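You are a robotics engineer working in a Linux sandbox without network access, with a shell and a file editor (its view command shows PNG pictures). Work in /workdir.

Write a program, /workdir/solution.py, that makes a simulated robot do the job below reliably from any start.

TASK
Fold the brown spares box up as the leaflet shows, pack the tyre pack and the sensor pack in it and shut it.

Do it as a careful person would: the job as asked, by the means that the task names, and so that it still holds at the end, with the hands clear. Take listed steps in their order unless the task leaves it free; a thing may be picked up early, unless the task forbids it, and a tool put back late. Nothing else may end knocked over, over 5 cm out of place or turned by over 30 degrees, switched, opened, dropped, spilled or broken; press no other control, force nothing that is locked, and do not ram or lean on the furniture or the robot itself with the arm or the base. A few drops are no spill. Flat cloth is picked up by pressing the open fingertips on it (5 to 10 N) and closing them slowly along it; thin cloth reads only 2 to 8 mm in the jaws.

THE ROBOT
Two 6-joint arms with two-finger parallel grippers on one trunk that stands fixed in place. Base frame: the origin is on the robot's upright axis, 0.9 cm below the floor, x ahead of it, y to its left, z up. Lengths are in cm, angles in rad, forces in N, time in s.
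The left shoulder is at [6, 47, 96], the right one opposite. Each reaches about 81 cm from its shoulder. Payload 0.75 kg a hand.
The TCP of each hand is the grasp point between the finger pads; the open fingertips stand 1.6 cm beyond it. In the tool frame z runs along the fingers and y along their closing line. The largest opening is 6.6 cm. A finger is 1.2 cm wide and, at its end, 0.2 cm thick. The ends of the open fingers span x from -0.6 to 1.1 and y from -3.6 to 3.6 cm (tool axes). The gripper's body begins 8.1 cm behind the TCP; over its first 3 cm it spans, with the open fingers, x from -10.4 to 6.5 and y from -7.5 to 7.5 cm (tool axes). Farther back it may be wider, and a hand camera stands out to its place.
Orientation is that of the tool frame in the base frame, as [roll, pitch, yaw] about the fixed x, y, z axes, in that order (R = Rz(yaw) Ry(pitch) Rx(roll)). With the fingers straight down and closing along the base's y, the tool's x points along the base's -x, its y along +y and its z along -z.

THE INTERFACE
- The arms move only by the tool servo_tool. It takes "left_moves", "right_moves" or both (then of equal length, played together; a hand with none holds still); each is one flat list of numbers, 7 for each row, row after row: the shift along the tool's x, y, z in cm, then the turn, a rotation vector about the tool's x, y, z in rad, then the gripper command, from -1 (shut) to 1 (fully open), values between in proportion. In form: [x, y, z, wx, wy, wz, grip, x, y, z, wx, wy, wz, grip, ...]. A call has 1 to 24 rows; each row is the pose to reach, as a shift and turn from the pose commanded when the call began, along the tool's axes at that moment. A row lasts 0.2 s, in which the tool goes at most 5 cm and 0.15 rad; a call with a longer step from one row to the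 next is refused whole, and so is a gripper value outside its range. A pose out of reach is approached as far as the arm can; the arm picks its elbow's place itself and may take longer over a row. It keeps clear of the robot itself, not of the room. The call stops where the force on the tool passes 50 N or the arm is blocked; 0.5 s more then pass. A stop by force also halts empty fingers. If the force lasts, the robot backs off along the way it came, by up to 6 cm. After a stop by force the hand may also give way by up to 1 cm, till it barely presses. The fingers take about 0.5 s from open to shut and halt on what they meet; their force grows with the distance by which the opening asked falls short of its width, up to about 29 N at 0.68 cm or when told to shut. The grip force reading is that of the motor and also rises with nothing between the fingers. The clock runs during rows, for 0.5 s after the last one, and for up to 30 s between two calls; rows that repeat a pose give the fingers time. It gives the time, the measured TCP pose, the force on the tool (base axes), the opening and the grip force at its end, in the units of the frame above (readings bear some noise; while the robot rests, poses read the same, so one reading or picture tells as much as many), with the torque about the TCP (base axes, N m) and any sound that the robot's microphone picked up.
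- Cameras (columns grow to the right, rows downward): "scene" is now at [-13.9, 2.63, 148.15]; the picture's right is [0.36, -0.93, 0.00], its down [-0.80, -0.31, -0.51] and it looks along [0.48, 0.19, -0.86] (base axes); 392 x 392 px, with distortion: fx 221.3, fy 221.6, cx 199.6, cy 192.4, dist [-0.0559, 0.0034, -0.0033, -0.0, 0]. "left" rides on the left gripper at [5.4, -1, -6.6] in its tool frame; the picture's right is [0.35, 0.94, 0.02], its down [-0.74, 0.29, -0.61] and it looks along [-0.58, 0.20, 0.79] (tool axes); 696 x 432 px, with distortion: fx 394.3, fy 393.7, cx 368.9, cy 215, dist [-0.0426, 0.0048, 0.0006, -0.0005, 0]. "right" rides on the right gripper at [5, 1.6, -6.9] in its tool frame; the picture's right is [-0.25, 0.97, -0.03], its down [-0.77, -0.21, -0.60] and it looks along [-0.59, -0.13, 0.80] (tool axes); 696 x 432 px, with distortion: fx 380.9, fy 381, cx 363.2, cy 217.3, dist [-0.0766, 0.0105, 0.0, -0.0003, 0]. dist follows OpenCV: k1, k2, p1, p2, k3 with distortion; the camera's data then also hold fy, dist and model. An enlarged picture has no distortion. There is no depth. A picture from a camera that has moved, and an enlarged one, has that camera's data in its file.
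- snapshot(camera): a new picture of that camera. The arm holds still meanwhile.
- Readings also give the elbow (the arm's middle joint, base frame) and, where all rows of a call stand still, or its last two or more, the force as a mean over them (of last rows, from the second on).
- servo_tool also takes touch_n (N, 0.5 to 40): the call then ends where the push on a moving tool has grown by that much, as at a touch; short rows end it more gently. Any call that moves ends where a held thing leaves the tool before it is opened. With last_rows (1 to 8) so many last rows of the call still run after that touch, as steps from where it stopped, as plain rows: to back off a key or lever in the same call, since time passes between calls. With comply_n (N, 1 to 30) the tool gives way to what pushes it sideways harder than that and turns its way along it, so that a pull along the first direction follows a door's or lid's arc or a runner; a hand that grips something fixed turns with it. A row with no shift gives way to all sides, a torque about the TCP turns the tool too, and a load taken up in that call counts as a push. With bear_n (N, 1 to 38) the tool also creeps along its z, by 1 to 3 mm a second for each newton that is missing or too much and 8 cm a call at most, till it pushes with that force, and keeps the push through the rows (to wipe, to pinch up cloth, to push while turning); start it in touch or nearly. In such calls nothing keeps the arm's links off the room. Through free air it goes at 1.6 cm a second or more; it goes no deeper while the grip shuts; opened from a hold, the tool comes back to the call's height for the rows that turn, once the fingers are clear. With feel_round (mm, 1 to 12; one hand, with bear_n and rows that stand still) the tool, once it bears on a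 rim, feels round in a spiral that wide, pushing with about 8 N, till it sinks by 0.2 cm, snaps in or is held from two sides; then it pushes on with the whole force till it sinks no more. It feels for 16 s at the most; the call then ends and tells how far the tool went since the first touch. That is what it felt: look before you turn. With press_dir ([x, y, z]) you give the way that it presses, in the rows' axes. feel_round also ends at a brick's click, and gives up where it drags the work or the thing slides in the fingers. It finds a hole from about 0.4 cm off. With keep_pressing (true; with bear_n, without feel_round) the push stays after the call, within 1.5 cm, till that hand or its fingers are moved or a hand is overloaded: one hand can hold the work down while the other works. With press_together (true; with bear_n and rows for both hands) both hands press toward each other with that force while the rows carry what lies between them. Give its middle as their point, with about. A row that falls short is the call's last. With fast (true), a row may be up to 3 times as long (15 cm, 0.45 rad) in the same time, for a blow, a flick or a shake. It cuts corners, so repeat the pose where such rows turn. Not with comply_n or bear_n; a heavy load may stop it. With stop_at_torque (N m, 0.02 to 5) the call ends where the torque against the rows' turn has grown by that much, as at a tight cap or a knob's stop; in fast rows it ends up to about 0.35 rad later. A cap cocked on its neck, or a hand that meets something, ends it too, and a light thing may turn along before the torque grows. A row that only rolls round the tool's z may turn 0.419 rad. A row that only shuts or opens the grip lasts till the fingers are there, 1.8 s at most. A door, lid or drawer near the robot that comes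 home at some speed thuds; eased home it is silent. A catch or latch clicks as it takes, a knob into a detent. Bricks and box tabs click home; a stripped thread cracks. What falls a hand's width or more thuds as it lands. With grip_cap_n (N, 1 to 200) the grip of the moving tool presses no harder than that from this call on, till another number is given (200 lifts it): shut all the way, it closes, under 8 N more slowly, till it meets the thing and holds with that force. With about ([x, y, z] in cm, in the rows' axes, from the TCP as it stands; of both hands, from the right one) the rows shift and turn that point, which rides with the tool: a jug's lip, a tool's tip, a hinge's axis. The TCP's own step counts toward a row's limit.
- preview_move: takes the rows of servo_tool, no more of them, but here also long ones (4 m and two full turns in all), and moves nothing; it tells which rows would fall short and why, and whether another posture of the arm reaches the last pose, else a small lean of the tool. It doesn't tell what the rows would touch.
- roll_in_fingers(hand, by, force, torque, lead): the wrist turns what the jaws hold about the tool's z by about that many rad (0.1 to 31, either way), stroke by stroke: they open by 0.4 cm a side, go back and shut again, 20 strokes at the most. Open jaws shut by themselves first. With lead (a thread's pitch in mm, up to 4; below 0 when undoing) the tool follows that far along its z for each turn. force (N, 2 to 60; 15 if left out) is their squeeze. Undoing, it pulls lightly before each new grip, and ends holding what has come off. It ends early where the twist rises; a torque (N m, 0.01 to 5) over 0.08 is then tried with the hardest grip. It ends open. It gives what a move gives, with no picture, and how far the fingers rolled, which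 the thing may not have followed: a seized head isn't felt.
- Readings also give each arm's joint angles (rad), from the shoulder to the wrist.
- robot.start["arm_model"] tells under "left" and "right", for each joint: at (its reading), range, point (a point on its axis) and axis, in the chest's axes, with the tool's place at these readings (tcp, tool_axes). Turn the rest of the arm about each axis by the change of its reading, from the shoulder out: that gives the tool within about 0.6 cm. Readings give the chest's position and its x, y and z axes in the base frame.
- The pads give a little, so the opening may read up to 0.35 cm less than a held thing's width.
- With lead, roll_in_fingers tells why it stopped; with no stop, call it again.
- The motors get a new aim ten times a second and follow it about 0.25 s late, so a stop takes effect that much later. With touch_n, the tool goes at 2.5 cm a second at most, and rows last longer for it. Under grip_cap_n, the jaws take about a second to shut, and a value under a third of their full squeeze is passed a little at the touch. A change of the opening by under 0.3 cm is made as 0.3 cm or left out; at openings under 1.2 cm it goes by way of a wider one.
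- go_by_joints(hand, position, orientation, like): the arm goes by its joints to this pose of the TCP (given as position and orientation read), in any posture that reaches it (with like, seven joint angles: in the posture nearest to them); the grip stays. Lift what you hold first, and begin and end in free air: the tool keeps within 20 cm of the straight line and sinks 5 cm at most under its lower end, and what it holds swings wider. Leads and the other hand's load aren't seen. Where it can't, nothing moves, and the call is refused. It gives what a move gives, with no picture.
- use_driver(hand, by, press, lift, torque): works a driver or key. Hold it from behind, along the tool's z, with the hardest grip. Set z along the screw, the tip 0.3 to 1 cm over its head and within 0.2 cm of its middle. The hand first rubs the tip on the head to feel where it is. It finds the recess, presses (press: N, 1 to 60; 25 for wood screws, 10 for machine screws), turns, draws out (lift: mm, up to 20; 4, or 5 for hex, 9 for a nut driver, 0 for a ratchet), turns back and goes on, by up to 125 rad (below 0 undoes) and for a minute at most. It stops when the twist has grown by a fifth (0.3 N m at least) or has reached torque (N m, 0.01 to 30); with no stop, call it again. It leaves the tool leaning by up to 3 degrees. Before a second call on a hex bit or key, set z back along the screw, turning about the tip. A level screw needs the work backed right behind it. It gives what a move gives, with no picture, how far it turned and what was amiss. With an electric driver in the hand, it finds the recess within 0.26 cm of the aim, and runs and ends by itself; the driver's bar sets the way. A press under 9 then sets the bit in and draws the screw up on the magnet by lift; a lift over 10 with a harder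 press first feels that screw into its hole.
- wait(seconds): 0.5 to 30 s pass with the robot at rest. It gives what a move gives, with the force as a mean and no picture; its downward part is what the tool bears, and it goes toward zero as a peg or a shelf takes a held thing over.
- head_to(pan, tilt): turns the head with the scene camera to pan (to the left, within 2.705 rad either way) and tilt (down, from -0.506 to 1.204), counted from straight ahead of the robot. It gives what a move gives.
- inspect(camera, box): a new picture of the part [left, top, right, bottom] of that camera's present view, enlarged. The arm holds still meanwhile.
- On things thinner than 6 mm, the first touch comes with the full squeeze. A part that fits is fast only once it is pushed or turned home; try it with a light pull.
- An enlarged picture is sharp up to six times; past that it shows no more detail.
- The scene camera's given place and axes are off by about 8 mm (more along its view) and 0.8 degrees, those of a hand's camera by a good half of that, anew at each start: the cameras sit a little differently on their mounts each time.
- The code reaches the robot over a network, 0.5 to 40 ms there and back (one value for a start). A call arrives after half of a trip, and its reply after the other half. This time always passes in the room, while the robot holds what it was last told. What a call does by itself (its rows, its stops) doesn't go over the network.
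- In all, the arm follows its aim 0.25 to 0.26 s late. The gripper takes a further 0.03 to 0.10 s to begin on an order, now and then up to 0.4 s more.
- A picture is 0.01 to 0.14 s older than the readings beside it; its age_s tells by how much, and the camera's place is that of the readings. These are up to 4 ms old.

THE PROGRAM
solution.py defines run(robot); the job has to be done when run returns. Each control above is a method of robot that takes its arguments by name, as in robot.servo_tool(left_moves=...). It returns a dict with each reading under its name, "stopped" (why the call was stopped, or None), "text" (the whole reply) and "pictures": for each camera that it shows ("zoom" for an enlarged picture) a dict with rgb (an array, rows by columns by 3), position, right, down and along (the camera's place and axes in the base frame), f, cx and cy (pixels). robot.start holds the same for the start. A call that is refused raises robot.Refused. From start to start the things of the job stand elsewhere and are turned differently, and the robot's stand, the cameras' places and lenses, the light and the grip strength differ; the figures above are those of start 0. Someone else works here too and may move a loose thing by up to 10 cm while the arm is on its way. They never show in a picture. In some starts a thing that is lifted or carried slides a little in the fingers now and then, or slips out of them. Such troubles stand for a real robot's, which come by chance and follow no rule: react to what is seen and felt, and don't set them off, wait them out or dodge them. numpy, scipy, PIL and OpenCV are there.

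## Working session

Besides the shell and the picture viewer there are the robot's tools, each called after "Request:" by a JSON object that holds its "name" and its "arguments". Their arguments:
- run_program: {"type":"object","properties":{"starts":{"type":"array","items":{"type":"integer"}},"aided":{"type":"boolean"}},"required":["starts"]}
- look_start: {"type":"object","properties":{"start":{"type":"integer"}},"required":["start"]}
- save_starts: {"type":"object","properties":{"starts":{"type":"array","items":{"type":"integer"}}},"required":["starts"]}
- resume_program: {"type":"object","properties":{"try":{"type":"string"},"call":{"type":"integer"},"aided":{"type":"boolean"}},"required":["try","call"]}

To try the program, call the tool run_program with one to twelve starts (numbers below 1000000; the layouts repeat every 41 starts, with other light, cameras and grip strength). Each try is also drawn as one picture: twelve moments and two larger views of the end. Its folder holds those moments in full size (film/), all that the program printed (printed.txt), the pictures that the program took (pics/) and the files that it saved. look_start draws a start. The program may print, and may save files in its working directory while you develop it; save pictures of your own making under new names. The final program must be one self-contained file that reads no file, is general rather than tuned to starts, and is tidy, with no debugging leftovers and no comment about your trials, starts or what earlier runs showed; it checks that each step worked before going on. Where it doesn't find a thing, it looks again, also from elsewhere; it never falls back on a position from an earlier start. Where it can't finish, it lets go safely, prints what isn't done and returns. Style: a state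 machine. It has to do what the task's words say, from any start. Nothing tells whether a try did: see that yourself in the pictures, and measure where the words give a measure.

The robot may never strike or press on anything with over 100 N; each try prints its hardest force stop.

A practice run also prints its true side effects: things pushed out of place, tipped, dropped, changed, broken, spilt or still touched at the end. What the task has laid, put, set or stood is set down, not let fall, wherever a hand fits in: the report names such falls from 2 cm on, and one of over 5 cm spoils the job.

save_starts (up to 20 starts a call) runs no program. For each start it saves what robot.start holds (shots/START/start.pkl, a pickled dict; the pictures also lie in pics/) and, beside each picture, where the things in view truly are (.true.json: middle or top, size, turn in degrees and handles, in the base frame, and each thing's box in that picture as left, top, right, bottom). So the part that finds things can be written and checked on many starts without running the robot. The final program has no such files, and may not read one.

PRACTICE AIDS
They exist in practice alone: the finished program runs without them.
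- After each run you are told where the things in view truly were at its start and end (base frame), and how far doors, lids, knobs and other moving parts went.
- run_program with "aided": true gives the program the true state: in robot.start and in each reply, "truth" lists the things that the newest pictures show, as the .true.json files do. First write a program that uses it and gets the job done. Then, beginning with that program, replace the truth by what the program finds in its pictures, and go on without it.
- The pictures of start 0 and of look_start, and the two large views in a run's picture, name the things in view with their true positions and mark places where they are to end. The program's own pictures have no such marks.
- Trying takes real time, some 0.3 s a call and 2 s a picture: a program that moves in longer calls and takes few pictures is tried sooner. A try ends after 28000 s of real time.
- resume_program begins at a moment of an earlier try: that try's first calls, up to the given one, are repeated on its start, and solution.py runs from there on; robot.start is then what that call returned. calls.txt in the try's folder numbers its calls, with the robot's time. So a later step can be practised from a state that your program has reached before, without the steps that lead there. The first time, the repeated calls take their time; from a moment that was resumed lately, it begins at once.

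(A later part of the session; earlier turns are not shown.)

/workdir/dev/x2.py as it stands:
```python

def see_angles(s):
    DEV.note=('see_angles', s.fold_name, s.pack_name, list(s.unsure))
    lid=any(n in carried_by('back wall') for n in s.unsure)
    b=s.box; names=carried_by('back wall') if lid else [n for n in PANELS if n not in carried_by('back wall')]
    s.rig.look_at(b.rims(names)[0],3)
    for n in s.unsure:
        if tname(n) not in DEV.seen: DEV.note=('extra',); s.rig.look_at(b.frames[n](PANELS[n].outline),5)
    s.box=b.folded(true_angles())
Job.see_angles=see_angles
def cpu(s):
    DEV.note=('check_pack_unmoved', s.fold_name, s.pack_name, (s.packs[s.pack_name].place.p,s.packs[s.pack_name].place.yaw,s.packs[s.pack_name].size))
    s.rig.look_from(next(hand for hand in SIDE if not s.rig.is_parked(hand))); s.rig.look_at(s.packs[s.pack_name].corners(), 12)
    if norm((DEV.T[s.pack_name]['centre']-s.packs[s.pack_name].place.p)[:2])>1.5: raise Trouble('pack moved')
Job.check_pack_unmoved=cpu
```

```bash
cd /workdir && cat src/i_plan* src/g_calib* dev/z_dev.py dev/L.py
```

```text
# ---------------------------------------------------------------- where to work

COMFORT = 2.5
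SHIFT_COST = 6.0
IMPOSSIBLE = 100.0


@dataclass(frozen=True)
class Fold:
    """A stage of the folding: its scripts, best first, and the crease angles that it leaves."""
    scripts: object
    leaves: dict


def folds_in_order():
    folds = {f'{side} side': Fold(partial(side_scripts, side), {f'{side} side': 87})
             for side in ('far', 'near')}
    for end, side in itertools.product(('back', 'front'), ACROSS):
        folds[f'{side} {end} ear'] = Fold(partial(ear_scripts, side, end), {f'{side} {end} ear': 88})
    folds['front wall'] = Fold(front_wall_scripts, {'front wall': 35})
    folds['wall top'] = Fold(wall_top_scripts, {'front wall': 30, 'wall top': 62})
    folds['roll'] = Fold(roll_scripts, {'front wall': 90, 'wall top': 81, 'inner wall': 99})
    folds['lock'] = Fold(lock_scripts, {'wall top': 81, 'inner wall': 99})
    for side in ACROSS:
        folds[f'{side} wing'] = Fold(partial(wing_scripts, side), {f'{side} wing': 93})
    folds['flap'] = Fold(flap_scripts, {'flap': 58})
    folds['lid'] = Fold(lid_lift_scripts, {'back wall': 20})
    folds['back wall'] = Fold(back_wall_scripts, {'back wall': 45})
    folds['shut'] = Fold(shut_scripts, {'back wall': 90, 'lid': 90, 'flap': 88})
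    return folds


FOLDS = folds_in_order()


def script_margin(script, room, places):
    """How many cm a script has to spare with its frame at each of the places."""
    origins, turns = stacked(places)
    margin = np.full(len(places), np.inf)
    for hand in SIDE:
        keys = {tuple(np.round(np.r_[key.p / (0.7, 2, 2), 6 * key.R[:, 2]])): key
                for key in keys_of(script, hand)}
        if keys:
            tips, R = stacked(keys.values())
            margin = np.minimum(margin, room.hand_margin(
                hand, origins[:, None] + tips @ np.swapaxes(turns, 1, 2), turns[:, None] @ R))
    return margin


def unease(margin):
    return np.clip(COMFORT - margin, 0, 20) ** 2 + IMPOSSIBLE * (margin < 0)


def script_costs(scripts, room, places):
    return np.array([unease(script_margin(script, room, places)) + 0.25 * rank
                     for rank, script in enumerate(scripts)])


def best_script(scripts, room, place=BASE):
    """The script that suits the place best, in the base frame, or None if none can be done."""
    scripts = list(scripts)
    costs = script_costs(scripts, room, [place])[:, 0]
    return placed(scripts[costs.argmin()], place) if costs.min() < IMPOSSIBLE else None


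def table_used(box, script):
    """Points in the box frame where the card or the fingers come low enough to meet a pack."""
    tips = [key.p + side * key.R[:, 1] * key.opening / 2
            for hand in SIDE for key in keys_of(script, hand) for side in (1, -1)]
    points = np.r_[box.rims()[0], tips]
    return points[points[:, 2] < PACK_HEIGHT + 1.5]


class Planner:
    """Chooses places for the box where the arms reach and the leaflet and the platform are clear."""

    def __init__(self, room):
        self.room = room
        self.places = [Frame.level(x, y, room.height, yaw) for x, y, yaw in itertools.product(
            np.arange(30, 47, 1.25), np.arange(-16, 13, 2), np.arange(-24, 25, 6))]
        self.shapes, self.areas, angles = {}, {}, {}
        for name, fold in FOLDS.items():
            self.shapes[name] = Box(BASE, angles).rims()[0][::8]
            self.areas[name] = hull_of(table_used(Box(BASE, angles), next(fold.scripts())))
            angles.update(fold.leaves)
        self.costs = {name: self.cost(name, self.places) for name in FOLDS}

    def cost(self, name, places):
        origins, turns = stacked(places)

        def placed(points):
            return origins[:, None] + points @ np.swapaxes(turns, 1, 2)

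        resting = placed(np.array(list(itertools.product((-8, 8), (-14, 28), (0,)))))
        fits = np.minimum(self.room.off_leaflet(placed(self.shapes[name])).min(1) - 1,
                          depth_inside(self.room.table, resting).min(1) + 3)
        return script_costs(FOLDS[name].scripts(), self.room, places).min(0) + unease(fits)

    def place_for(self, names, box, packs):
        """Where the box should lie for the first of these folds, with few shifts for all of them."""
        origins, turns = stacked(self.places + [box.place])
        total = np.zeros(len(origins))
        for name in reversed(names):
            total = (np.r_[self.costs[name], self.cost(name, [box.place])]
                     + np.minimum(total, total.min() + SHIFT_COST))
        for pack in packs:
            local = np.einsum('ni,nij->nj', pack.place.p - origins, turns)
            total += np.clip(depth_inside(self.areas[names[0]], local) + 7, 0, 20) ** 0.3
        total[:-1] += SHIFT_COST + 0.05 * vec(*map(box.place.distance, self.places))
        for index in np.argsort(total):
            if index == len(self.places) or self.can_slide(box, self.places[index]):
                return (self.places + [box.place])[index]

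    def can_slide(self, box, goal):
        shape = box.place.local(box.rims()[0][::4])
        gaps = [self.room.off_leaflet(place(shape)).min() for place in way_between(box.place, goal, 8)]
        return min(gaps) >= min(gaps[0], 2) - 0.1

    def area_for(self, name, places):
        """The outline on the table that a fold needs free, with the box at all of these places."""
        outline = np.c_[self.areas[name], np.zeros(len(self.areas[name]))]
        return hull_of(np.concatenate([place(outline) for place in places]))

    def spot_for(self, pack, others, area, box_area):
        """A near spot for a pack: out of the area, in easy reach, and with a free way to it."""
        room, start = self.room, pack.place.p
        spots = level_grid((27, 62), (-56, 5), room.height, 1).reshape(-1, 3)
        corners = spots[:, None] + pack.corners()[::2] - start
        ways = start + np.linspace(0.1, 1, 10)[:, None, None] * (spots - start)

        def short_of(needed, distance):
            return np.maximum(needed - distance, 0)

        cost = (0.1 * norm(spots - start)
                + 3 * short_of(4, -depth_inside(area, corners).max(1))
                + 3 * short_of(5, depth_inside(room.table, spots))
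                + 5 * short_of(min(8, room.off_leaflet(start)), room.off_leaflet(ways).min(0))
                + 0.3 * short_of(5, -depth_inside(box_area, ways).max(0))
                + 0.4 * short_of(norm((spots - shoulder('right'))[:, :2]), 48))
        for other in others:
            cost += (short_of(11, norm(spots - other.place.p))
                     + 0.7 * short_of(9, norm(ways - other.place.p).min(0)))
        return spots[cost.argmin()]


# ---------------------------------------------------------------- calibration on the flat blank

VIEWS_PER_HAND = 10
ERROR_SPREAD = vec(1.5, 1.5, 1.5, 3, 3, 3, 0.4, 0.4, 0.6, 0.5, 0.5, 0.5)
POSE_SCATTER = vec(0.04, 0.04, 0.04, 0.1, 0.1, 0.1)


@dataclass
class Sighting:
    """A hand's camera as the blank shows it to stand, in the box frame, at the read joints."""
    hand: str
    joints: np.ndarray
    mount: Frame
    camera: Frame
    weight: np.ndarray


def viewpoints(hand, mount, place, room):
    """Safe poses that show the blank and tell the most about the arm's errors, as a short tour."""
    options = []
    for along, aside, tilt, roll, distance in itertools.product(
            (-10, 0, 10, 22), (-35, 0, 35), (5, 28, 50), range(-150, 151, 50), (21, 28)):
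        target = place(vec(0, along, 0))
        R = attitude(bearing(target - shoulder(hand)) + aside, tilt) @ turn(EZ, roll)
        gaze = R @ mount.R[:, 2]
        eye = target - distance * gaze
        key = Key(eye + R @ (FINGERTIP - mount.p), R)
        hull = np.r_[key.p + HAND_HULL @ R.T, [key.p]]
        if (gaze[2] < -0.62 and hull[:, 2].min() > room.height + 8 and key.p[0] > 24
                and room.off_leaflet(hull).min() > 6 and room.hand_margin(hand, *stacked([key])) > 2
                and posture_margins(hand, *stacked([key]))[0] > 2.5):
            joints = solve_arm(hand, key.p, R)[0]
            _, points, axes = links(hand, joints)
            by_joint = np.r_[np.radians(np.cross(axes, eye - points)).T, axes.T]
            effect = np.c_[by_joint, np.kron(np.eye(2), R @ mount.R), np.eye(6)[:, [0, 1, 2, 5]]]
            options.append((key, joints, effect / POSE_SCATTER[:, None]))
    if len(options) < VIEWS_PER_HAND:
        raise Trouble(f'the {hand} hand cannot look at the blank')
    known, chosen = np.diag(np.r_[ERROR_SPREAD, 3, 3, 3, 3] ** -2.0), []
    for _ in range(VIEWS_PER_HAND):
        gains = np.linalg.slogdet([known + effect.T @ effect for *_, effect in options])[1]
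        chosen.append(options.pop(gains.argmax()))
        known = known + chosen[-1][2].T @ chosen[-1][2]
    return [key for key, joints, _ in sorted(chosen, key=lambda option: option[1][5])]


def sight_blank(rig, hand, box):
    picture, mount = rig.look_from(hand)
    agreement, information = locate_camera(picture, box)
    if agreement < 0.6:
        raise Trouble('the blank is not clear in the picture')
    rig.card_colours[hand] = card_colour(picture, box)
    spread = 4 * np.linalg.inv(information) + np.diag(POSE_SCATTER ** 2)
    return Sighting(hand, rig.arms[hand].read_joints, mount, box.place.inverse() @ picture.camera,
                    np.linalg.cholesky(np.linalg.inv(spread)).T)


def adjust(sightings, place):
    """The arms' errors and the blank's place that explain the sightings, and each one's misfit."""
    def unpack(values):
        return (dict(zip(SIDE, values[4:].reshape(2, 12))),
                place.nudged(vec(*values[:3], 0, 0, values[3])))

    def misses(values):
        errors, blank = unpack(values)
        return np.array([s.weight @ (blank @ s.camera).change_to(
            (links(s.hand, s.joints + np.radians(errors[s.hand][:6]))[0] @ s.mount)
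            .nudged(errors[s.hand][6:])) for s in sightings])

    spread = np.r_[5, 5, 5, 5, ERROR_SPREAD, ERROR_SPREAD]
    fit = least_squares(lambda values: np.r_[misses(values).ravel(), values / spread], np.zeros(28))
    return *unpack(fit.x), np.sqrt((misses(fit.x) ** 2).mean(1))


def calibrate_arms(rig, box):
    """Finds the errors of the arms' joints and cameras, and gives the blank's true place."""
    sightings = []
    for hand in SIDE:
        rig.play([Fly(hand, parked(hand)), move(hand, parked(hand).opened(FULL_OPENING))])
        for key in viewpoints(hand, rig.look_from(hand)[1], box.place, rig.room):
            try:
                rig.fly(hand, key)
                rig.call('wait', seconds=0.5)
                sightings.append(sight_blank(rig, hand, box))
            except Trouble as trouble:
                print(f'one view is left out: {trouble}')
        rig.park()
    while min(sum(s.hand == hand for s in sightings) for hand in SIDE) >= 6:
        errors, place, misfits = adjust(sightings, box.place)
        if misfits.max() < 2.5:
            for hand, arm in rig.arms.items():
                arm.zero_errors, arm.camera_error = np.radians(errors[hand][:6]), errors[hand][6:]
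            return box.at(place)
        del sightings[misfits.argmax()]
    raise Trouble('the views of the blank disagree')



# ======== development wrapper ========
import builtins, pickle, time, traceback
np.set_printoptions(precision=2, suppress=True, linewidth=170)
_OUT = open('out.txt', 'w')
def print(*a): builtins.print('#%d' % DEV.n, re.sub(r' \(the readings are.*', '', ' '.join(map(str, a))), file=_OUT, flush=True)
class Halt(BaseException): pass
class DEV: states = {}; resume = None; until = None; film = (); halt = False; n = 0; t = 0; T = {}; log = []; seen = []; rig = None; job = None; note = ('',)
class Spy:
    def __init__(s, robot):
        s._r = robot; s.start = robot.start; s.Refused = robot.Refused; s._keep('start', robot.start)
    def _keep(s, name, r):
        DEV.t = r.get('t', DEV.t)
        for t in r.get('truth', []): DEV.T[t['name']] = t
        DEV.seen = [t['name'] for t in r.get('truth', [])]
        x = [l for l in r['text'].split('\n') if l and not l.startswith(('t:', 'left_', 'right_', 'chest', 'head', 'truth', 'left joints', 'right joints'))]
        x = [l for l in x if 'held thing' not in l and not l.startswith(('stops so far', 'stopped in'))]
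        if x and not r['pictures']: print('  MSG', str(x)[:200])
        if r['pictures'] and name != 'start':
            pics = {}
            for c, p in r['pictures'].items():
                pics[c] = dict(p); pics[c]['rgb'] = cv2.imencode('.png', np.asarray(p['rgb'], np.uint8))[1]
            rig = DEV.rig; job = DEV.job
            DEV.log.append(dict(n=DEV.n, pics=pics, T=dict(DEV.T), seen=DEV.seen, note=DEV.note,
                readings={k: v for k, v in rig.readings.items() if k not in ('pictures', 'truth', 'arm_model')},
                se2=(rig.scene_error.p, rig.scene_error.R), cc=dict(rig.card_colours), cal={h: (a.zero_errors, a.camera_error) for h, a in rig.arms.items()},
                box=job and job.box and (job.box.place.p, job.box.place.yaw, dict(job.box.angles))))
    def __getattr__(s, name):
        def f(**k):
            DEV.n += 1
            try: r = getattr(s._r, name)(**k)
            except s.Refused:
                if 'like' in k: print('refused', k['hand'], DEV.rig.arms[k['hand']].read_joints, np.delete(k['like'], 2))
                raise
            s._keep(name, r); return r
        return f
_init = Rig.__init__
def _i(s, robot): DEV.rig = s; _init(s, robot)
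Rig.__init__ = _i
def true_place():
    t = DEV.T['brown spares box']; c = vec(*t['centre'][:2]); a = []
    for n, (u, v) in (('lid flap', (0, 30.2)), ('left lid wing', (-8.2, 22.08)), ('right lid wing', (8.2, 22.08)), ('lid', (0, 13.95))):
        x = DEV.T.get('brown spares box ' + n)
        if x and x['name'] in DEV.seen and abs(x['pivot'][2] - t['centre'][2]) < .3: a.append((bearing(vec(*x['pivot'][:2]) - c) - bearing((u, v)), v * v))
    yaw = np.average([x[0] for x in a], weights=[x[1] for x in a]) if a else t['yaw']
    return Frame.level(*c, (t['centre'][2] + sum(t['foot_top_z'])) / 3 - .15, float(np.clip(yaw, t['yaw'] - .5, t['yaw'] + .5)))
SHORT = {'near side': 'nS', 'far side': 'fS', 'near back ear': 'nB', 'far back ear': 'fB', 'near front ear': 'nF', 'far front ear': 'fF', 'front wall': 'FW', 'wall top': 'WT', 'inner wall': 'IW', 'near wing': 'nW', 'far wing': 'fW', 'flap': 'FL', 'back wall': 'BW', 'lid': 'LID'}
def tname(n): return 'brown spares box ' + n.replace('near', 'left').replace('far', 'right').replace('wing', 'lid wing').replace('flap', 'lid flap')
def true_angles(): return {n: DEV.T[tname(n)]['now'] for n in SHORT if tname(n) in DEV.T}
_run = globals().get('run')
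def run(robot):
    t0 = time.time()
    try: (globals().get('main') or _run)(Spy(robot))
    except Halt: pass
    except Exception: print(traceback.format_exc(limit=-4)[-900:])
    print('sim %.0f real %.0f cpu %.0f' % (DEV.t, time.time() - t0, time.process_time()))
    pickle.dump(DEV.log, open('log.pkl', 'wb')); pickle.dump(DEV.states, open('states.pkl', 'wb'))

def _wrap(cls, name, before=None, after=None):
    f = getattr(cls, name)
    def g(s, *a, **k):
        if before: before(s)
        r = f(s, *a, **k)
        if after: after(s, r)
        return r
    g.__name__ = name; setattr(cls, name, g)
DEV.last = {}; DEV.off = None; DEV.place = None
def _cal(s, r):
    if s.planner and DEV.T:
        DEV.off = s.box.place @ true_place().inverse(); print('cal', true_place().change_to(s.box.place)[[0, 1, 2, 5]])
    if s.planner: print('leaflet', s.rig.room.leaflet.p[:2].round(), round(s.rig.room.leaflet.yaw))
def _dec(s, r):
    T = true_angles() if DEV.T else {}; o = []
    for n, k in SHORT.items():
        a = s.box.angles[n]; t = T.get(n, a); l = DEV.last.get(n, (0, 0))
        if abs(a - l[0]) > 2.5 or abs(t - l[1]) > 2.5: DEV.last[n] = (a, t); o.append('%s=%.0f' % (k, a) + ('(%.0f)' % t if abs(a - t) > 1.5 else ''))
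    p = s.box.place
    if DEV.place is None or p.distance(DEV.place) > .5: o.append('at %.1f %.1f %.0f' % (*p.p[:2], p.yaw))
    DEV.place = p
    if DEV.off:
        e = (DEV.off @ true_place()).change_to(p)[[0, 1, 5]]
        if abs(e[:2]).max() > .2 or abs(e[2]) > .8: o.append('ERR%s' % e)
    nm = r and r.__name__
    print(*o, '>', {'fold': s.fold_name, 'shift': s.goal and 'shift %.0f %.0f %.0f' % (*s.goal.p[:2], s.goal.yaw)}.get(nm) or '%s %s' % (nm, s.pack_name in s.packs and (s.pack_name[0] + str(s.packs[s.pack_name].place.p[:2].round()))))
_wrap(Job, '__init__', after=lambda s, r: setattr(DEV, 'job', s))
_wrap(Job, 'calibrate', after=_cal); _wrap(Job, 'decide', after=_dec)
for _n in ('survey', 'calibrate', 'see_box', 'see_angles', 'see_packs', 'check_box_unmoved', 'check_pack_unmoved'):
    _wrap(Job, _n, before=lambda s, n=_n: setattr(DEV, 'note', (n, s.fold_name, s.pack_name, list(s.unsure))))


def _f(f): return f and (f.p, f.R)
def save_state(s):
    r = s.rig
    DEV.states[DEV.n] = pickle.dumps(dict(arms={h: (a.zero_errors, a.camera_error) for h, a in r.arms.items()}, se2=_f(r.scene_error), cc=r.card_colours, pan=s.pan,
        room=(r.room.height, r.room.table, _f(r.room.leaflet)), box=(_f(s.box.place), s.box.angles), clicks=r.clicks, locked=s.locked,
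        packs={n: (_f(p.place), p.size) for n, p in s.packs.items()}, tries=dict(s.tries), off=_f(DEV.off), T=DEV.T,
        creasing={n: vars(c) for n, c in s.creasing.items()}))
def load_state(s):
    d = pickle.loads(DEV.resume); r = s.rig; DEV.resume = None
    for h, a in r.arms.items(): a.zero_errors, a.camera_error = d['arms'][h]
    s.pan = d.get('pan', .15); r.card_colours = d.get('cc', dict(scene=(.31, -.35), left=(.25, -.35), right=(.1, -.35))); r.room = Room(*d['room'][:2], Frame(*d['room'][2])); s.box = Box(Frame(*d['box'][0]), d['box'][1])
    r.clicks = d['clicks']; s.locked = d['locked']; s.packs = {n: Pack(Frame(*f), z) for n, (f, z) in d['packs'].items()}
    DEV.off = d['off'] and Frame(*d['off']); DEV.T = {**d['T'], **DEV.T}
    c = r.look_around().camera; r.scene_error = Frame(*d['se2']) if 'se2' in d else c.inverse() @ Frame(*d['se']) @ c; r.overview.camera @= r.scene_error
    s.planner = Planner(r.room)
    return s.look
_survey = Job.survey
def survey(s): return load_state(s) if DEV.resume else _survey(s)
Job.survey = survey
def _until(s, r):
    if DEV.until and DEV.until(s): raise Halt
_wrap(Job, 'decide', before=save_state, after=_until)
def shot(s, tag='', box=None):
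    DEV.note = ('film', tag); j = DEV.job
    s.look_at(j.box.place(np.array(DEV.view or [[-12, -17, 0], [12, 14, 7]], float)), 0)
    T = true_angles(); o = []
    for n, k in SHORT.items():
        if n in T and abs(T[n] - DEV.shown.get(n, j.box.angles[n])) > 1.5: DEV.shown[n] = T[n]; o.append('%s=%.0f' % (k, T[n]))
    if DEV.off:
        e = j.box.place.change_to(DEV.off @ true_place())[[0, 1, 5]]
        if abs(e - DEV.shown.get('e', 0)).max() > .3: o.append('moved%s' % e.round(1)); DEV.shown['e'] = e
    for h, a in s.arms.items():
        if a.key and not s.is_parked(h) and h[0] in tag:
            o.append('%s d%s F%s' % (h[0], ((s.tips(h).p - a.key.p) @ j.box.place.R).round(1), (vec(*s.readings[h + '_force']) @ j.box.place.R).round().astype(int)))
    print('   ', *o)
DEV.view = None; DEV.shown = {}; DEV.rows = 24
_follow = Rig.follow
def follow(s, step):
    global ROWS_PER_CALL
    on = DEV.job.planner and (DEV.state in DEV.film or DEV.state == 'fold' and DEV.job.fold_name in DEV.film)
    if not on: return _follow(s, step)
    ROWS_PER_CALL = DEV.rows; c = s.call
    def call(name, **k):
        r = c(name, **k)
        if name == 'servo_tool' and (DEV.only is None or DEV.only in step.paths) and min(DEV.job.box.place.local(s.tips(h).p)[2] for h in step.paths) < DEV.below: shot(s, ''.join(h[0] for h in step.paths))
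        return r
    s.call = call
    try: _follow(s, step)
    finally: del s.call; ROWS_PER_CALL = 24
Rig.follow = follow; DEV.only = None; DEV.below = 8
_ct = Job.count_try
def count_try(s, state):
    DEV.state = state; DEV.shown = {}
    if state == 'recover' and DEV.halt: shot(s.rig, 'lr'); raise Halt
    _ct(s, state)
Job.count_try = count_try
# loads the program's sources for offline work
import sys,glob,pickle,json,os,time,types
sys.path.insert(0,'/workdir/dev')
from u import load,sheet
for _f in sorted(glob.glob('/workdir/src/[a-y]_*.py')): exec(compile(open(_f).read(),_f,'exec'))
np.set_printoptions(precision=2,suppress=True,linewidth=170)
if os.path.exists('/tmp/a.png'): os.remove('/tmp/a.png')
def draw(pic,*sets,scale=1):
    im=np.clip(pic.rgb*(1-.3*pic.covered[...,None]*vec(0,1,1)),0,255).astype(np.uint8); im=cv2.resize(im,None,fx=scale,fy=scale,interpolation=cv2.INTER_CUBIC)
    for P,c in zip(sets,[(255,0,0),(0,0,255),(255,255,0),(0,255,255),(255,0,255)]):
        for x in pic.project(P): cv2.circle(im,tuple(np.clip(((x+.5)*scale-.5)*8,-9999,99999).round().astype(int).tolist()),7,c,-1,cv2.LINE_AA,3)
    return im
def truth(i):
    T={}
    for f in glob.glob(f'/workdir/shots/{i}/pics/*.true.json'):
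        for t in json.load(open(f))['things']: T[t['name']]=t
    return T
def tplace(t,dz=None): return Frame.level(*t['centre'][:2],t['foot_top_z'][0],t['yaw'])
def logs(pat):
    for f in sorted(glob.glob(f'/tmp/data/{pat}*.pkl')):
        L=pickle.load(open(f,'rb'))
        for e in L:
            e['cam'],p=list(e['pics'].items())[0]; p['rgb']=cv2.imdecode(p['rgb'],1); e['pic']=p; e['note']=e['note'] or ('',)
        yield os.path.basename(f)[:-4],L
class DEV: T={}; seen=[]
_s=open('/workdir/dev/z_dev.py').read(); exec(_s[_s.index('def true_place'):_s.index('_run =')])
def tp(e): DEV.T=e['T']; DEV.seen=e['seen']; return true_place()
def fake(e,cal=False):
    r=dict(e['readings']); r['pictures']={e['cam']:e['pic']}
    rig=Rig(types.SimpleNamespace(start=r,snapshot=lambda **k:r,Refused=KeyError))
    if cal:
        for h,a in rig.arms.items(): a.zero_errors,a.camera_error=e['cal'][h]
    return rig
def spic(e):
    p=Picture(e['pic']); p.camera=p.camera@Frame(*e['se2']) if 'se2' in e else Frame(*e['scene_error'])@p.camera; return p
def ebox(e): return Box(Frame.level(*e['box'][0],e['box'][1]),e['box'][2])
```

```bash
cd /workdir && nproc && free -g && df -h /tmp /workdir | cat && dev/rs - - "DEV.halt=True; DEV.until=lambda s:s.tries[s.fold_name]>2" x2.py
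```

```text
2
               total        used        free      shared  buff/cache   available
Mem:               3           0           3           0           0           3
Swap:              0           0           0
Filesystem      Size  Used Avail Use% Mounted on
/dev/vda        252G  2.0G   80G   3% /
/dev/vda        252G  2.0G   80G   3% /
```

Request:
{"name": "run_program", "arguments": {"starts": [0,1,2,3,4,5], "aided": true}}

```text
start 0: the program ran to its end; ended at 49 s after 43 calls; force stops 0; side effects: none; picture: runs/068_start0/film.png
truly, at the start (base frame, cm): brown spares box middle [38.1, 27.9, 75.1], turned 22.0 degrees; tyre pack middle [37.5, -6.9, 75.9], turned -103.0 degrees; brown spares box inside top [38.0, 28.0, 75.2], turned 22.0 degrees; sensor pack middle [55.8, 6.5, 75.9], turned 43.0 degrees; brown spares box right back ear middle [44.4, 42.5, 75.1], turned to 0.0 degrees (shut 90.0, open 0.0); brown spares box right side middle [48.6, 32.1, 75.1], turned to -0.0 degrees (shut 90.0, open 0.0); brown spares box back wall middle [33.8, 38.4, 75.1], turned to -0.0 degrees (shut 90.0, open 0.0); brown spares box right lid wing middle [39.2, 52.5, 75.1], turned to 0.0 degrees (shut 90.0, open 0.0); brown spares box lid middle [29.8, 48.4, 75.1], turned to 0.0 degrees (shut 90.0, open 0.0); brown spares box right front ear middle [52.7, 21.6, 75.1], turned to -0.0 degrees (shut 90.0, open 0.0); brown spares box left back ear middle [23.4, 34.1, 75.1], turned to 0.0 degrees (shut 90.0, open 0.0); brown spares box front wall middle [42.3, 17.3, 75.1], turned to -0.0 degrees (shut 90.0, open 0.0); brown spares box left side middle [27.6, 23.6, 75.1], turned to 0.0 degrees (shut 90.0, open 0.0); brown spares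 box wall top middle [43.4, 14.6, 75.1], turned to -0.0 degrees (shut 90.0, open 0.0); brown spares box left lid wing middle [20.2, 44.9, 75.1], turned to 0.0 degrees (shut 90.0, open 0.0); brown spares box lid flap middle [26.0, 58.0, 75.1], turned to 0.0 degrees (shut 90.0, open 0.0)
truly, at the end (base frame, cm): brown spares box middle [38.1, 27.9, 75.1], turned 22.0 degrees; tyre pack middle [37.5, -6.9, 75.9], turned -103.0 degrees; brown spares box inside top [38.0, 28.0, 75.2], turned 22.0 degrees; sensor pack middle [55.8, 6.5, 75.9], turned 43.0 degrees; brown spares box lid middle [29.8, 48.4, 75.1], turned to 0.0 degrees (shut 90.0, open 0.0); brown spares box right lid wing middle [39.2, 52.5, 75.1], turned to 0.0 degrees (shut 90.0, open 0.0); brown spares box lid flap middle [26.0, 58.0, 75.1], turned to 0.0 degrees (shut 90.0, open 0.0); brown spares box back wall middle [33.8, 38.4, 75.1], turned to -0.0 degrees (shut 90.0, open 0.0); brown spares box left lid wing middle [20.2, 44.9, 75.1], turned to 0.0 degrees (shut 90.0, open 0.0); brown spares box right back ear middle [44.4, 42.5, 75.1], turned to 0.0 degrees (shut 90.0, open 0.0); brown spares box left back ear middle [23.4, 34.1, 75.1], turned to 0.0 degrees (shut 90.0, open 0.0); brown spares box right side middle [48.6, 32.1, 75.1], turned to -0.0 degrees (shut 90.0, open 0.0); brown spares box left side middle [27.6, 23.6, 75.1], turned to 0.0 degrees (shut 90.0, open 0.0); brown spares box front wall middle [42.3, 17.3, 75.1], turned to -0.0 degrees (shut 90.0, open 0.0); brown spares box right front ear middle [52.7, 21.6, 75.1], turned to -0.0 degrees (shut 90.0, open 0.0); brown spares box left front ear middle [31.8, 13.2, 75.1], turned to -0.0 degrees (shut 90.0, open 0.0)
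truly, parts that move: brown spares box right back ear turns from 90 (shut) to 0 (open) degrees: 0 at the start, 0 to 0 on the way, 0 at the end; brown spares box right side turns from 90 (shut) to 0 (open) degrees: -0 at the start, -0 to -0 on the way, -0 at the end; brown spares box back wall turns from 90 (shut) to 0 (open) degrees: -0 at the start, -0 to -0 on the way, -0 at the end; brown spares box right lid wing turns from 90 (shut) to 0 (open) degrees: 0 at the start, 0 to 0 on the way, 0 at the end; brown spares box lid turns from 90 (shut) to 0 (open) degrees: 0 at the start, 0 to 0 on the way, 0 at the end; brown spares box right front ear turns from 90 (shut) to 0 (open) degrees: -0 at the start, -0 to -0 on the way, -0 at the end; brown spares box left back ear turns from 90 (shut) to 0 (open) degrees: 0 at the start, 0 to 0 on the way, 0 at the end; brown spares box front wall turns from 90 (shut) to 0 (open) degrees: -0 at the start, -0 to -0 on the way, -0 at the end

start 1: the program ran to its end; ended at 299 s after 203 calls; force stops 0; side effects: none; picture: runs/068_start1/film.png
truly, at the start (base frame, cm): brown spares box middle [46.5, 9.9, 74.0], turned -9.0 degrees; tyre pack middle [38.0, -14.6, 74.7], turned -71.0 degrees; brown spares box inside top [46.6, 10.0, 74.1], turned -9.0 degrees; sensor pack middle [33.5, -27.1, 74.7], turned -150.0 degrees; brown spares box inner wall middle [43.9, -7.2, 74.0], turned to -0.0 degrees (shut 90.0, open 0.0); brown spares box wall top middle [44.3, -4.3, 74.0], turned to -0.0 degrees (shut 90.0, open 0.0); brown spares box front wall middle [44.8, -1.3, 74.0], turned to -0.0 degrees (shut 90.0, open 0.0); brown spares box left front ear middle [33.6, 0.5, 74.0], turned to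 -0.0 degrees (shut 90.0, open 0.0); brown spares box right front ear middle [56.0, -3.0, 74.0], turned to -0.0 degrees (shut 90.0, open 0.0); brown spares box left side middle [35.4, 11.6, 74.0], turned to 0.0 degrees (shut 90.0, open 0.0); brown spares box left back ear middle [37.1, 22.7, 74.0], turned to 0.0 degrees (shut 90.0, open 0.0); brown spares box right side middle [57.7, 8.1, 74.0], turned to -0.0 degrees (shut 90.0, open 0.0); brown spares box back wall middle [48.3, 21.0, 74.0], turned to -0.0 degrees (shut 90.0, open 0.0); brown spares box left lid wing middle [39.9, 33.6, 74.0], turned to 0.0 degrees (shut 90.0, open 0.0)
truly, at the end (base frame, cm): brown spares box middle [39.6, -3.2, 74.0], turned -15.0 degrees; tyre pack middle [47.7, -33.5, 74.7], turned -72.0 degrees; brown spares box inside top [39.6, -3.0, 74.1], turned -15.0 degrees; sensor pack middle [33.7, -30.8, 74.7], turned -152.0 degrees; brown spares box lid flap middle [47.8, 28.2, 74.0], turned to 0.0 degrees (shut 90.0, open 0.0); brown spares box left lid wing middle [35.4, 21.2, 74.0], turned to 0.0 degrees (shut 90.0, open 0.0); brown spares box inner wall middle [35.2, -19.9, 74.0], turned to -0.0 degrees (shut 90.0, open 0.0); brown spares box wall top middle [35.9, -17.0, 74.0], turned to 0.1 degrees (shut 90.0, open 0.0); brown spares box lid middle [45.2, 18.2, 74.0], turned to 0.0 degrees (shut 90.0, open 0.0)
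truly, parts that move: brown spares box inner wall turns from 90 (shut) to 0 (open) degrees: -0 at the start, -0 to -0 on the way, -0 at the end; brown spares box wall top turns from 90 (shut) to 0 (open) degrees: -0 at the start, -0 to 0.1 on the way, 0.1 at the end; brown spares box front wall turns from 90 (shut) to 0 (open) degrees: -0 at the start, -0 to 0.1 on the way, 0 at the end; brown spares box left front ear turns from 90 (shut) to 0 (open) degrees: -0 at the start, -0 to -0 on the way, 0 at the end; brown spares box right front ear turns from 90 (shut) to 0 (open) degrees: -0 at the start, -0 to -0 on the way, 0 at the end; brown spares box left side turns from 90 (shut) to 0 (open) degrees: 0 at the start, 0 to 0 on the way, 0 at the end; brown spares box left back ear turns from 90 (shut) to 0 (open) degrees: 0 at the start, 0 to 0 on the way, 0 at the end; brown spares box right side turns from 90 (shut) to 0 (open) degrees: -0 at the start, -0 to 0.1 on the way, 0 at the end

start 2: the program ran to its end; ended at 93 s after 86 calls; force stops 0; side effects: none; picture: runs/068_start2/film.png
truly, at the start (base frame, cm): brown spares box middle [30.7, 18.8, 75.0], turned 6.0 degrees; tyre pack middle [48.1, -8.4, 75.7], turned 109.0 degrees; brown spares box inside top [30.7, 18.9, 75.2], turned 6.0 degrees; sensor pack middle [36.5, -4.9, 75.8], turned 66.0 degrees; brown spares box inner wall middle [32.5, 1.6, 75.0], turned to -0.0 degrees (shut 90.0, open 0.0); brown spares box wall top middle [32.2, 4.5, 75.0], turned to -0.0 degrees (shut 90.0, open 0.0); brown spares box front wall middle [31.9, 7.5, 75.0], turned to -0.0 degrees (shut 90.0, open 0.0); brown spares box right back ear middle [40.8, 31.1, 75.0], turned to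 0.0 degrees (shut 90.0, open 0.0); spares box leaflet middle [60.7, 25.9, 88.1], turned -86.0 degrees; brown spares box right lid wing middle [38.6, 42.2, 75.0], turned to 0.0 degrees (shut 90.0, open 0.0); brown spares box right front ear middle [43.1, 8.7, 75.0], turned to -0.0 degrees (shut 90.0, open 0.0); brown spares box back wall middle [29.6, 30.0, 75.0], turned to -0.0 degrees (shut 90.0, open 0.0); brown spares box left front ear middle [20.7, 6.4, 75.0], turned to -0.0 degrees (shut 90.0, open 0.0); brown spares box lid middle [28.4, 40.8, 75.0], turned to 0.0 degrees (shut 90.0, open 0.0); brown spares box right side middle [42.0, 19.9, 75.0], turned to -0.0 degrees (shut 90.0, open 0.0); brown spares box lid flap middle [27.4, 51.0, 75.0], turned to 0.0 degrees (shut 90.0, open 0.0)
truly, at the end (base frame, cm): brown spares box middle [30.7, 18.8, 75.0], turned 6.0 degrees; tyre pack middle [45.3, -17.1, 75.7], turned 111.0 degrees; brown spares box inside top [30.7, 18.9, 75.2], turned 6.0 degrees; sensor pack middle [36.5, -4.9, 75.8], turned 66.0 degrees; brown spares box right front ear middle [43.1, 8.7, 75.0], turned to -0.0 degrees (shut 90.0, open 0.0); brown spares box inner wall middle [32.5, 1.6, 75.0], turned to -0.0 degrees (shut 90.0, open 0.0); brown spares box wall top middle [32.2, 4.5, 75.0], turned to -0.0 degrees (shut 90.0, open 0.0); brown spares box front wall middle [31.9, 7.5, 75.0], turned to -0.0 degrees (shut 90.0, open 0.0); brown spares box lid flap middle [27.4, 51.0, 75.0], turned to 0.0 degrees (shut 90.0, open 0.0); brown spares box lid middle [28.4, 40.8, 75.0], turned to 0.0 degrees (shut 90.0, open 0.0); brown spares box right lid wing middle [38.6, 42.2, 75.0], turned to 0.0 degrees (shut 90.0, open 0.0); brown spares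 box right side middle [42.0, 19.9, 75.0], turned to -0.0 degrees (shut 90.0, open 0.0); brown spares box back wall middle [29.6, 30.0, 75.0], turned to -0.0 degrees (shut 90.0, open 0.0); brown spares box left front ear middle [20.7, 6.4, 75.0], turned to -0.0 degrees (shut 90.0, open 0.0); brown spares box right back ear middle [40.8, 31.1, 75.0], turned to 0.0 degrees (shut 90.0, open 0.0); brown spares box left back ear middle [18.3, 28.8, 75.0], turned to 0.0 degrees (shut 90.0, open 0.0)
truly, parts that move: brown spares box inner wall turns from 90 (shut) to 0 (open) degrees: -0 at the start, -0 to -0 on the way, -0 at the end; brown spares box wall top turns from 90 (shut) to 0 (open) degrees: -0 at the start, -0 to -0 on the way, -0 at the end; brown spares box front wall turns from 90 (shut) to 0 (open) degrees: -0 at the start, -0 to -0 on the way, -0 at the end; brown spares box right back ear turns from 90 (shut) to 0 (open) degrees: 0 at the start, 0 to 0 on the way, 0 at the end; brown spares box right lid wing turns from 90 (shut) to 0 (open) degrees: 0 at the start, 0 to 0 on the way, 0 at the end; brown spares box right front ear turns from 90 (shut) to 0 (open) degrees: -0 at the start, -0 to -0 on the way, -0 at the end; brown spares box back wall turns from 90 (shut) to 0 (open) degrees: -0 at the start, -0 to -0 on the way, -0 at the end; brown spares box left front ear turns from 90 (shut) to 0 (open) degrees: -0 at the start, -0 to -0 on the way, -0 at the end

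start 3: the program ran to its end; ended at 9 s after 8 calls; force stops 0; side effects: none; picture: runs/068_start3/film.png
truly, at the start (base frame, cm): brown spares box middle [42.1, 2.9, 75.0], turned -10.0 degrees; tyre pack middle [34.6, -28.0, 75.7], turned -159.0 degrees; brown spares box inside top [42.1, 3.0, 75.2], turned -10.0 degrees; sensor pack middle [57.8, -31.5, 75.8], turned 72.0 degrees; brown spares box left side middle [30.9, 4.8, 75.0], turned to -0.0 degrees (shut 90.0, open 0.0); brown spares box left back ear middle [32.9, 15.9, 75.0], turned to 0.0 degrees (shut 90.0, open 0.0); brown spares box left front ear middle [29.0, -6.3, 75.0], turned to -0.0 degrees (shut 90.0, open 0.0); brown spares box back wall middle [44.1, 14.0, 75.0], turned to -0.0 degrees (shut 90.0, open 0.0); brown spares box front wall middle [40.1, -8.3, 75.0], turned to -0.0 degrees (shut 90.0, open 0.0); brown spares box inner wall middle [39.1, -14.1, 75.0], turned to -0.0 degrees (shut 90.0, open 0.0); brown spares box wall top middle [39.6, -11.2, 75.0], turned to -0.0 degrees (shut 90.0, open 0.0); brown spares box left lid wing middle [35.9, 26.8, 75.0], turned to 0.0 degrees (shut 90.0, open 0.0); brown spares box right front ear middle [51.2, -10.2, 75.0], turned to -0.0 degrees (shut 90.0, open 0.0); brown spares box right side middle [53.2, 0.9, 75.0], turned to -0.0 degrees (shut 90.0, open 0.0); brown spares box lid middle [46.0, 24.6, 75.0], turned to 0.0 degrees (shut 90.0, open 0.0); brown spares box right back ear middle [55.2, 12.0, 75.0], turned to 0.0 degrees (shut 90.0, open 0.0)
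truly, at the end (base frame, cm): brown spares box middle [42.1, 2.9, 75.0], turned -10.0 degrees; tyre pack middle [34.6, -28.0, 75.7], turned -159.0 degrees; brown spares box inside top [42.1, 3.0, 75.2], turned -10.0 degrees; sensor pack middle [57.8, -31.5, 75.8], turned 72.0 degrees; brown spares box lid flap middle [47.8, 34.8, 75.0], turned to 0.0 degrees (shut 90.0, open 0.0); brown spares box left lid wing middle [35.9, 26.8, 75.0], turned to 0.0 degrees (shut 90.0, open 0.0); brown spares box lid middle [46.0, 24.6, 75.0], turned to 0.0 degrees (shut 90.0, open 0.0); brown spares box left back ear middle [32.9, 15.9, 75.0], turned to 0.0 degrees (shut 90.0, open 0.0); brown spares box right lid wing middle [56.1, 23.2, 75.0], turned to 0.0 degrees (shut 90.0, open 0.0); brown spares box inner wall middle [39.1, -14.1, 75.0], turned to -0.0 degrees (shut 90.0, open 0.0)
truly, parts that move: brown spares box left side turns from 90 (shut) to 0 (open) degrees: -0 at the start, -0 to -0 on the way, -0 at the end; brown spares box left back ear turns from 90 (shut) to 0 (open) degrees: 0 at the start, 0 to 0 on the way, 0 at the end; brown spares box left front ear turns from 90 (shut) to 0 (open) degrees: -0 at the start, -0 to -0 on the way, -0 at the end; brown spares box back wall turns from 90 (shut) to 0 (open) degrees: -0 at the start, -0 to -0 on the way, -0 at the end; brown spares box front wall turns from 90 (shut) to 0 (open) degrees: -0 at the start, -0 to -0 on the way, -0 at the end; brown spares box inner wall turns from 90 (shut) to 0 (open) degrees: -0 at the start, -0 to -0 on the way, -0 at the end; brown spares box wall top turns from 90 (shut) to 0 (open) degrees: -0 at the start, -0 to -0 on the way, -0 at the end; brown spares box left lid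 wing turns from 90 (shut) to 0 (open) degrees: 0 at the start, 0 to 0 on the way, 0 at the end

start 4: the program ran to its end; ended at 9 s after 8 calls; force stops 0; side effects: none; picture: runs/068_start4/film.png
truly, at the start (base frame, cm): brown spares box middle [43.3, 7.8, 74.1], turned 16.0 degrees; tyre pack middle [51.6, -22.8, 74.8], turned 84.0 degrees; brown spares box inside top [43.2, 7.9, 74.2], turned 16.0 degrees; sensor pack middle [34.7, -28.2, 74.8], turned -169.0 degrees; brown spares box left side middle [32.4, 4.6, 74.1], turned to -0.0 degrees (shut 90.0, open 0.0); brown spares box left back ear middle [29.3, 15.4, 74.1], turned to 0.0 degrees (shut 90.0, open 0.0); brown spares box back wall middle [40.1, 18.7, 74.1], turned to -0.0 degrees (shut 90.0, open 0.0); brown spares box left front ear middle [35.6, -6.2, 74.1], turned to -0.0 degrees (shut 90.0, open 0.0); brown spares box front wall middle [46.4, -3.1, 74.1], turned to -0.0 degrees (shut 90.0, open 0.0); brown spares box left lid wing middle [27.2, 26.5, 74.1], turned to 0.0 degrees (shut 90.0, open 0.0); brown spares box wall top middle [47.3, -6.0, 74.1], turned to -0.0 degrees (shut 90.0, open 0.0); brown spares box lid middle [37.1, 29.0, 74.1], turned to 0.0 degrees (shut 90.0, open 0.0); brown spares box right side middle [54.2, 10.9, 74.1], turned to -0.0 degrees (shut 90.0, open 0.0); brown spares box right back ear middle [51.0, 21.7, 74.1], turned to 0.0 degrees (shut 90.0, open 0.0); brown spares box inner wall middle [48.1, -8.8, 74.1], turned to -0.0 degrees (shut 90.0, open 0.0); brown spares box right front ear middle [57.3, 0.1, 74.1], turned to -0.0 degrees (shut 90.0, open 0.0)
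truly, at the end (base frame, cm): brown spares box middle [43.3, 7.8, 74.1], turned 16.0 degrees; tyre pack middle [51.6, -22.8, 74.8], turned 84.0 degrees; brown spares box inside top [43.2, 7.9, 74.2], turned 16.0 degrees; sensor pack middle [34.7, -28.2, 74.8], turned -169.0 degrees; brown spares box lid flap middle [34.2, 39.0, 74.1], turned to 0.0 degrees (shut 90.0, open 0.0); brown spares box lid middle [37.1, 29.0, 74.1], turned to 0.0 degrees (shut 90.0, open 0.0); brown spares box right lid wing middle [46.9, 32.2, 74.1], turned to 0.0 degrees (shut 90.0, open 0.0); brown spares box left lid wing middle [27.2, 26.5, 74.1], turned to 0.0 degrees (shut 90.0, open 0.0); brown spares box back wall middle [40.1, 18.7, 74.1], turned to -0.0 degrees (shut 90.0, open 0.0); brown spares box right back ear middle [51.0, 21.7, 74.1], turned to 0.0 degrees (shut 90.0, open 0.0); brown spares box left back ear middle [29.3, 15.4, 74.1], turned to 0.0 degrees (shut 90.0, open 0.0)
truly, parts that move: brown spares box left side turns from 90 (shut) to 0 (open) degrees: -0 at the start, -0 to -0 on the way, -0 at the end; brown spares box left back ear turns from 90 (shut) to 0 (open) degrees: 0 at the start, 0 to 0 on the way, 0 at the end; brown spares box back wall turns from 90 (shut) to 0 (open) degrees: -0 at the start, -0 to -0 on the way, -0 at the end; brown spares box left front ear turns from 90 (shut) to 0 (open) degrees: -0 at the start, -0 to -0 on the way, -0 at the end; brown spares box front wall turns from 90 (shut) to 0 (open) degrees: -0 at the start, -0 to -0 on the way, -0 at the end; brown spares box left lid wing turns from 90 (shut) to 0 (open) degrees: 0 at the start, 0 to 0 on the way, 0 at the end; brown spares box wall top turns from 90 (shut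) to 0 (open) degrees: -0 at the start, -0 to -0 on the way, -0 at the end; brown spares box lid turns from 90 (shut) to 0 (open) degrees: 0 at the start, 0 to 0 on the way, 0 at the end

start 5: the program ran to its end; ended at 281 s after 241 calls; force stops 0; side effects: none; picture: runs/068_start5/film.png
truly, at the start (base frame, cm): brown spares box middle [38.3, 27.9, 74.4], turned 14.0 degrees; tyre pack middle [55.2, -0.5, 75.1], turned -55.0 degrees; brown spares box inside top [38.2, 28.1, 74.6], turned 14.0 degrees; sensor pack middle [48.1, -4.3, 75.1], turned 80.0 degrees; brown spares box back wall middle [35.5, 38.9, 74.4], turned to -0.0 degrees (shut 90.0, open 0.0); brown spares box right back ear middle [46.5, 41.6, 74.4], turned to 0.0 degrees (shut 90.0, open 0.0); brown spares box right side middle [49.2, 30.6, 74.4], turned to -0.0 degrees (shut 90.0, open 0.0); brown spares box lid middle [32.9, 49.4, 74.4], turned to 0.0 degrees (shut 90.0, open 0.0); brown spares box right lid wing middle [42.8, 52.2, 74.4], turned to 0.0 degrees (shut 90.0, open 0.0); brown spares box left back ear middle [24.6, 36.1, 74.4], turned to 0.0 degrees (shut 90.0, open 0.0); brown spares box left side middle [27.3, 25.2, 74.4], turned to -0.0 degrees (shut 90.0, open 0.0); brown spares box inner wall middle [42.4, 11.2, 74.4], turned to -0.0 degrees (shut 90.0, open 0.0); brown spares box left lid wing middle [22.9, 47.3, 74.4], turned to 0.0 degrees (shut 90.0, open 0.0); brown spares box left front ear middle [30.0, 14.3, 74.4], turned to -0.0 degrees (shut 90.0, open 0.0); brown spares box front wall middle [41.0, 16.9, 74.4], turned to -0.0 degrees (shut 90.0, open 0.0); brown spares box wall top middle [41.7, 14.0, 74.4], turned to -0.0 degrees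 (shut 90.0, open 0.0)
truly, at the end (base frame, cm): brown spares box middle [38.6, 4.5, 74.4], turned 9.0 degrees; tyre pack middle [57.4, -11.7, 75.1], turned -68.0 degrees; brown spares box inside top [38.6, 4.7, 74.6], turned 9.0 degrees; sensor pack middle [58.4, -20.8, 75.1], turned 89.0 degrees; brown spares box lid flap middle [33.7, 36.6, 74.4], turned to 0.0 degrees (shut 90.0, open 0.0); brown spares box lid middle [35.3, 26.4, 74.4], turned to 0.0 degrees (shut 90.0, open 0.0); brown spares box left lid wing middle [25.1, 25.2, 74.4], turned to 0.0 degrees (shut 90.0, open 0.0); brown spares box right lid wing middle [45.4, 28.3, 74.4], turned to 0.0 degrees (shut 90.0, open 0.0); brown spares box back wall middle [36.9, 15.7, 74.4], turned to 0.0 degrees (shut 90.0, open 0.0); brown spares box left back ear middle [25.7, 13.9, 74.4], turned to 0.0 degrees (shut 90.0, open 0.0); brown spares box right back ear middle [48.1, 17.3, 74.4], turned to 0.0 degrees (shut 90.0, open 0.0)
truly, parts that move: brown spares box back wall turns from 90 (shut) to 0 (open) degrees: -0 at the start, -0 to -0 on the way, 0 at the end; brown spares box right back ear turns from 90 (shut) to 0 (open) degrees: 0 at the start, 0 to 0 on the way, 0 at the end; brown spares box right side turns from 90 (shut) to 0 (open) degrees: -0 at the start, -0 to -0 on the way, 0 at the end; brown spares box lid turns from 90 (shut) to 0 (open) degrees: 0 at the start, 0 to 0 on the way, 0 at the end; brown spares box right lid wing turns from 90 (shut) to 0 (open) degrees: 0 at the start, 0 to 0 on the way, 0 at the end; brown spares box left back ear turns from 90 (shut) to 0 (open) degrees: 0 at the start, 0 to 0 on the way, 0 at the end; brown spares box left side turns from 90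 (shut) to 0 (open) degrees: -0 at the start, -0 to -0 on the way, 0 at the end; brown spares box inner wall turns from 90 (shut) to 0 (open) degrees: -0 at the start, -0 to -0 on the way, 0 at the end
```

```bash
cd /workdir && dev/o 6 40
```

```text
== 068_start0
#29 one view is left out: the blank is not clear in the picture
#42 calibrate: the right hand cannot look at the blank
#43    
#43 sim 48 real 41 cpu 5
== 068_start1
#79 cal [0.24 0.51 0.   0.75]
#79 leaflet [68. 22.] -10
#84 at 46.8 10.4 -8 > clear s[ 34. -26.]
#96 > clear s[ 34. -28.]
#108 > clear t[ 38. -14.]
#123 > shift 40 -4 -6
#140 at 41.0 -3.4 -7 > far side
#161 at 40.6 -3.2 -9 > far side
#182 at 40.3 -2.9 -12 > far side
#203 at 39.9 -2.6 -14 ERR[-0.25  0.15 -0.32] > far side
#203 sim 299 real 275 cpu 21
== 068_start2
#23 one view is left out: the blank is not clear in the picture
#61 one view is left out: the blank is not clear in the picture
#76 cal [-0.31 -0.21  0.21  0.04]
#76 leaflet [51. 25.] 4
#81 at 30.5 18.6 6 > clear t[48. -9.]
#85 clear: pack moved
#86     r d[-0.1  0.1  0.1] F[4 1 4]
#86 sim 92 real 83 cpu 14
== 068_start3
#8 Stopped, because "survey" was tried too often. Not done: everything.
#8 sim 9 real 9 cpu 3
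== 068_start4
#8 Stopped, because "survey" was tried too often. Not done: everything.
#8 sim 9 real 9 cpu 3
== 068_start5
#74 cal [-0.53 -0.    0.14  0.02]
#74 leaflet [66. 21.] 24
#79 at 37.8 27.8 14 > clear s[48. -4.]
#92 > clear s[51. -9.]
#104 > clear s[ 54. -14.]
#116 > clear s[ 55. -16.]
#128 > clear s[ 56. -18.]
#140 > clear t[55. -1.]
#154 > shift 39 -6 -6
#167 at 39.1 4.6 11 > clear t[60. -8.]
#180 at 38.7 4.6 10 > clear t[59. -9.]
#193 at 38.4 4.5 10 > clear t[ 58. -10.]
#205 at 38.1 4.5 9 > clear t[ 57. -12.]
#217 > clear t[ 57. -12.]
#229 > clear t[ 57. -12.]
#241 > clear t[ 57. -12.]
#241 Stopped, because "clear" was tried too often. Not done: far side, near side, near back ear, far back ear, near front ear, far front ear, front wall, wall top, roll, lock, near wing, far wing, flap, lid, back wall, s
#241 sim 280 real 236 cpu 23
```

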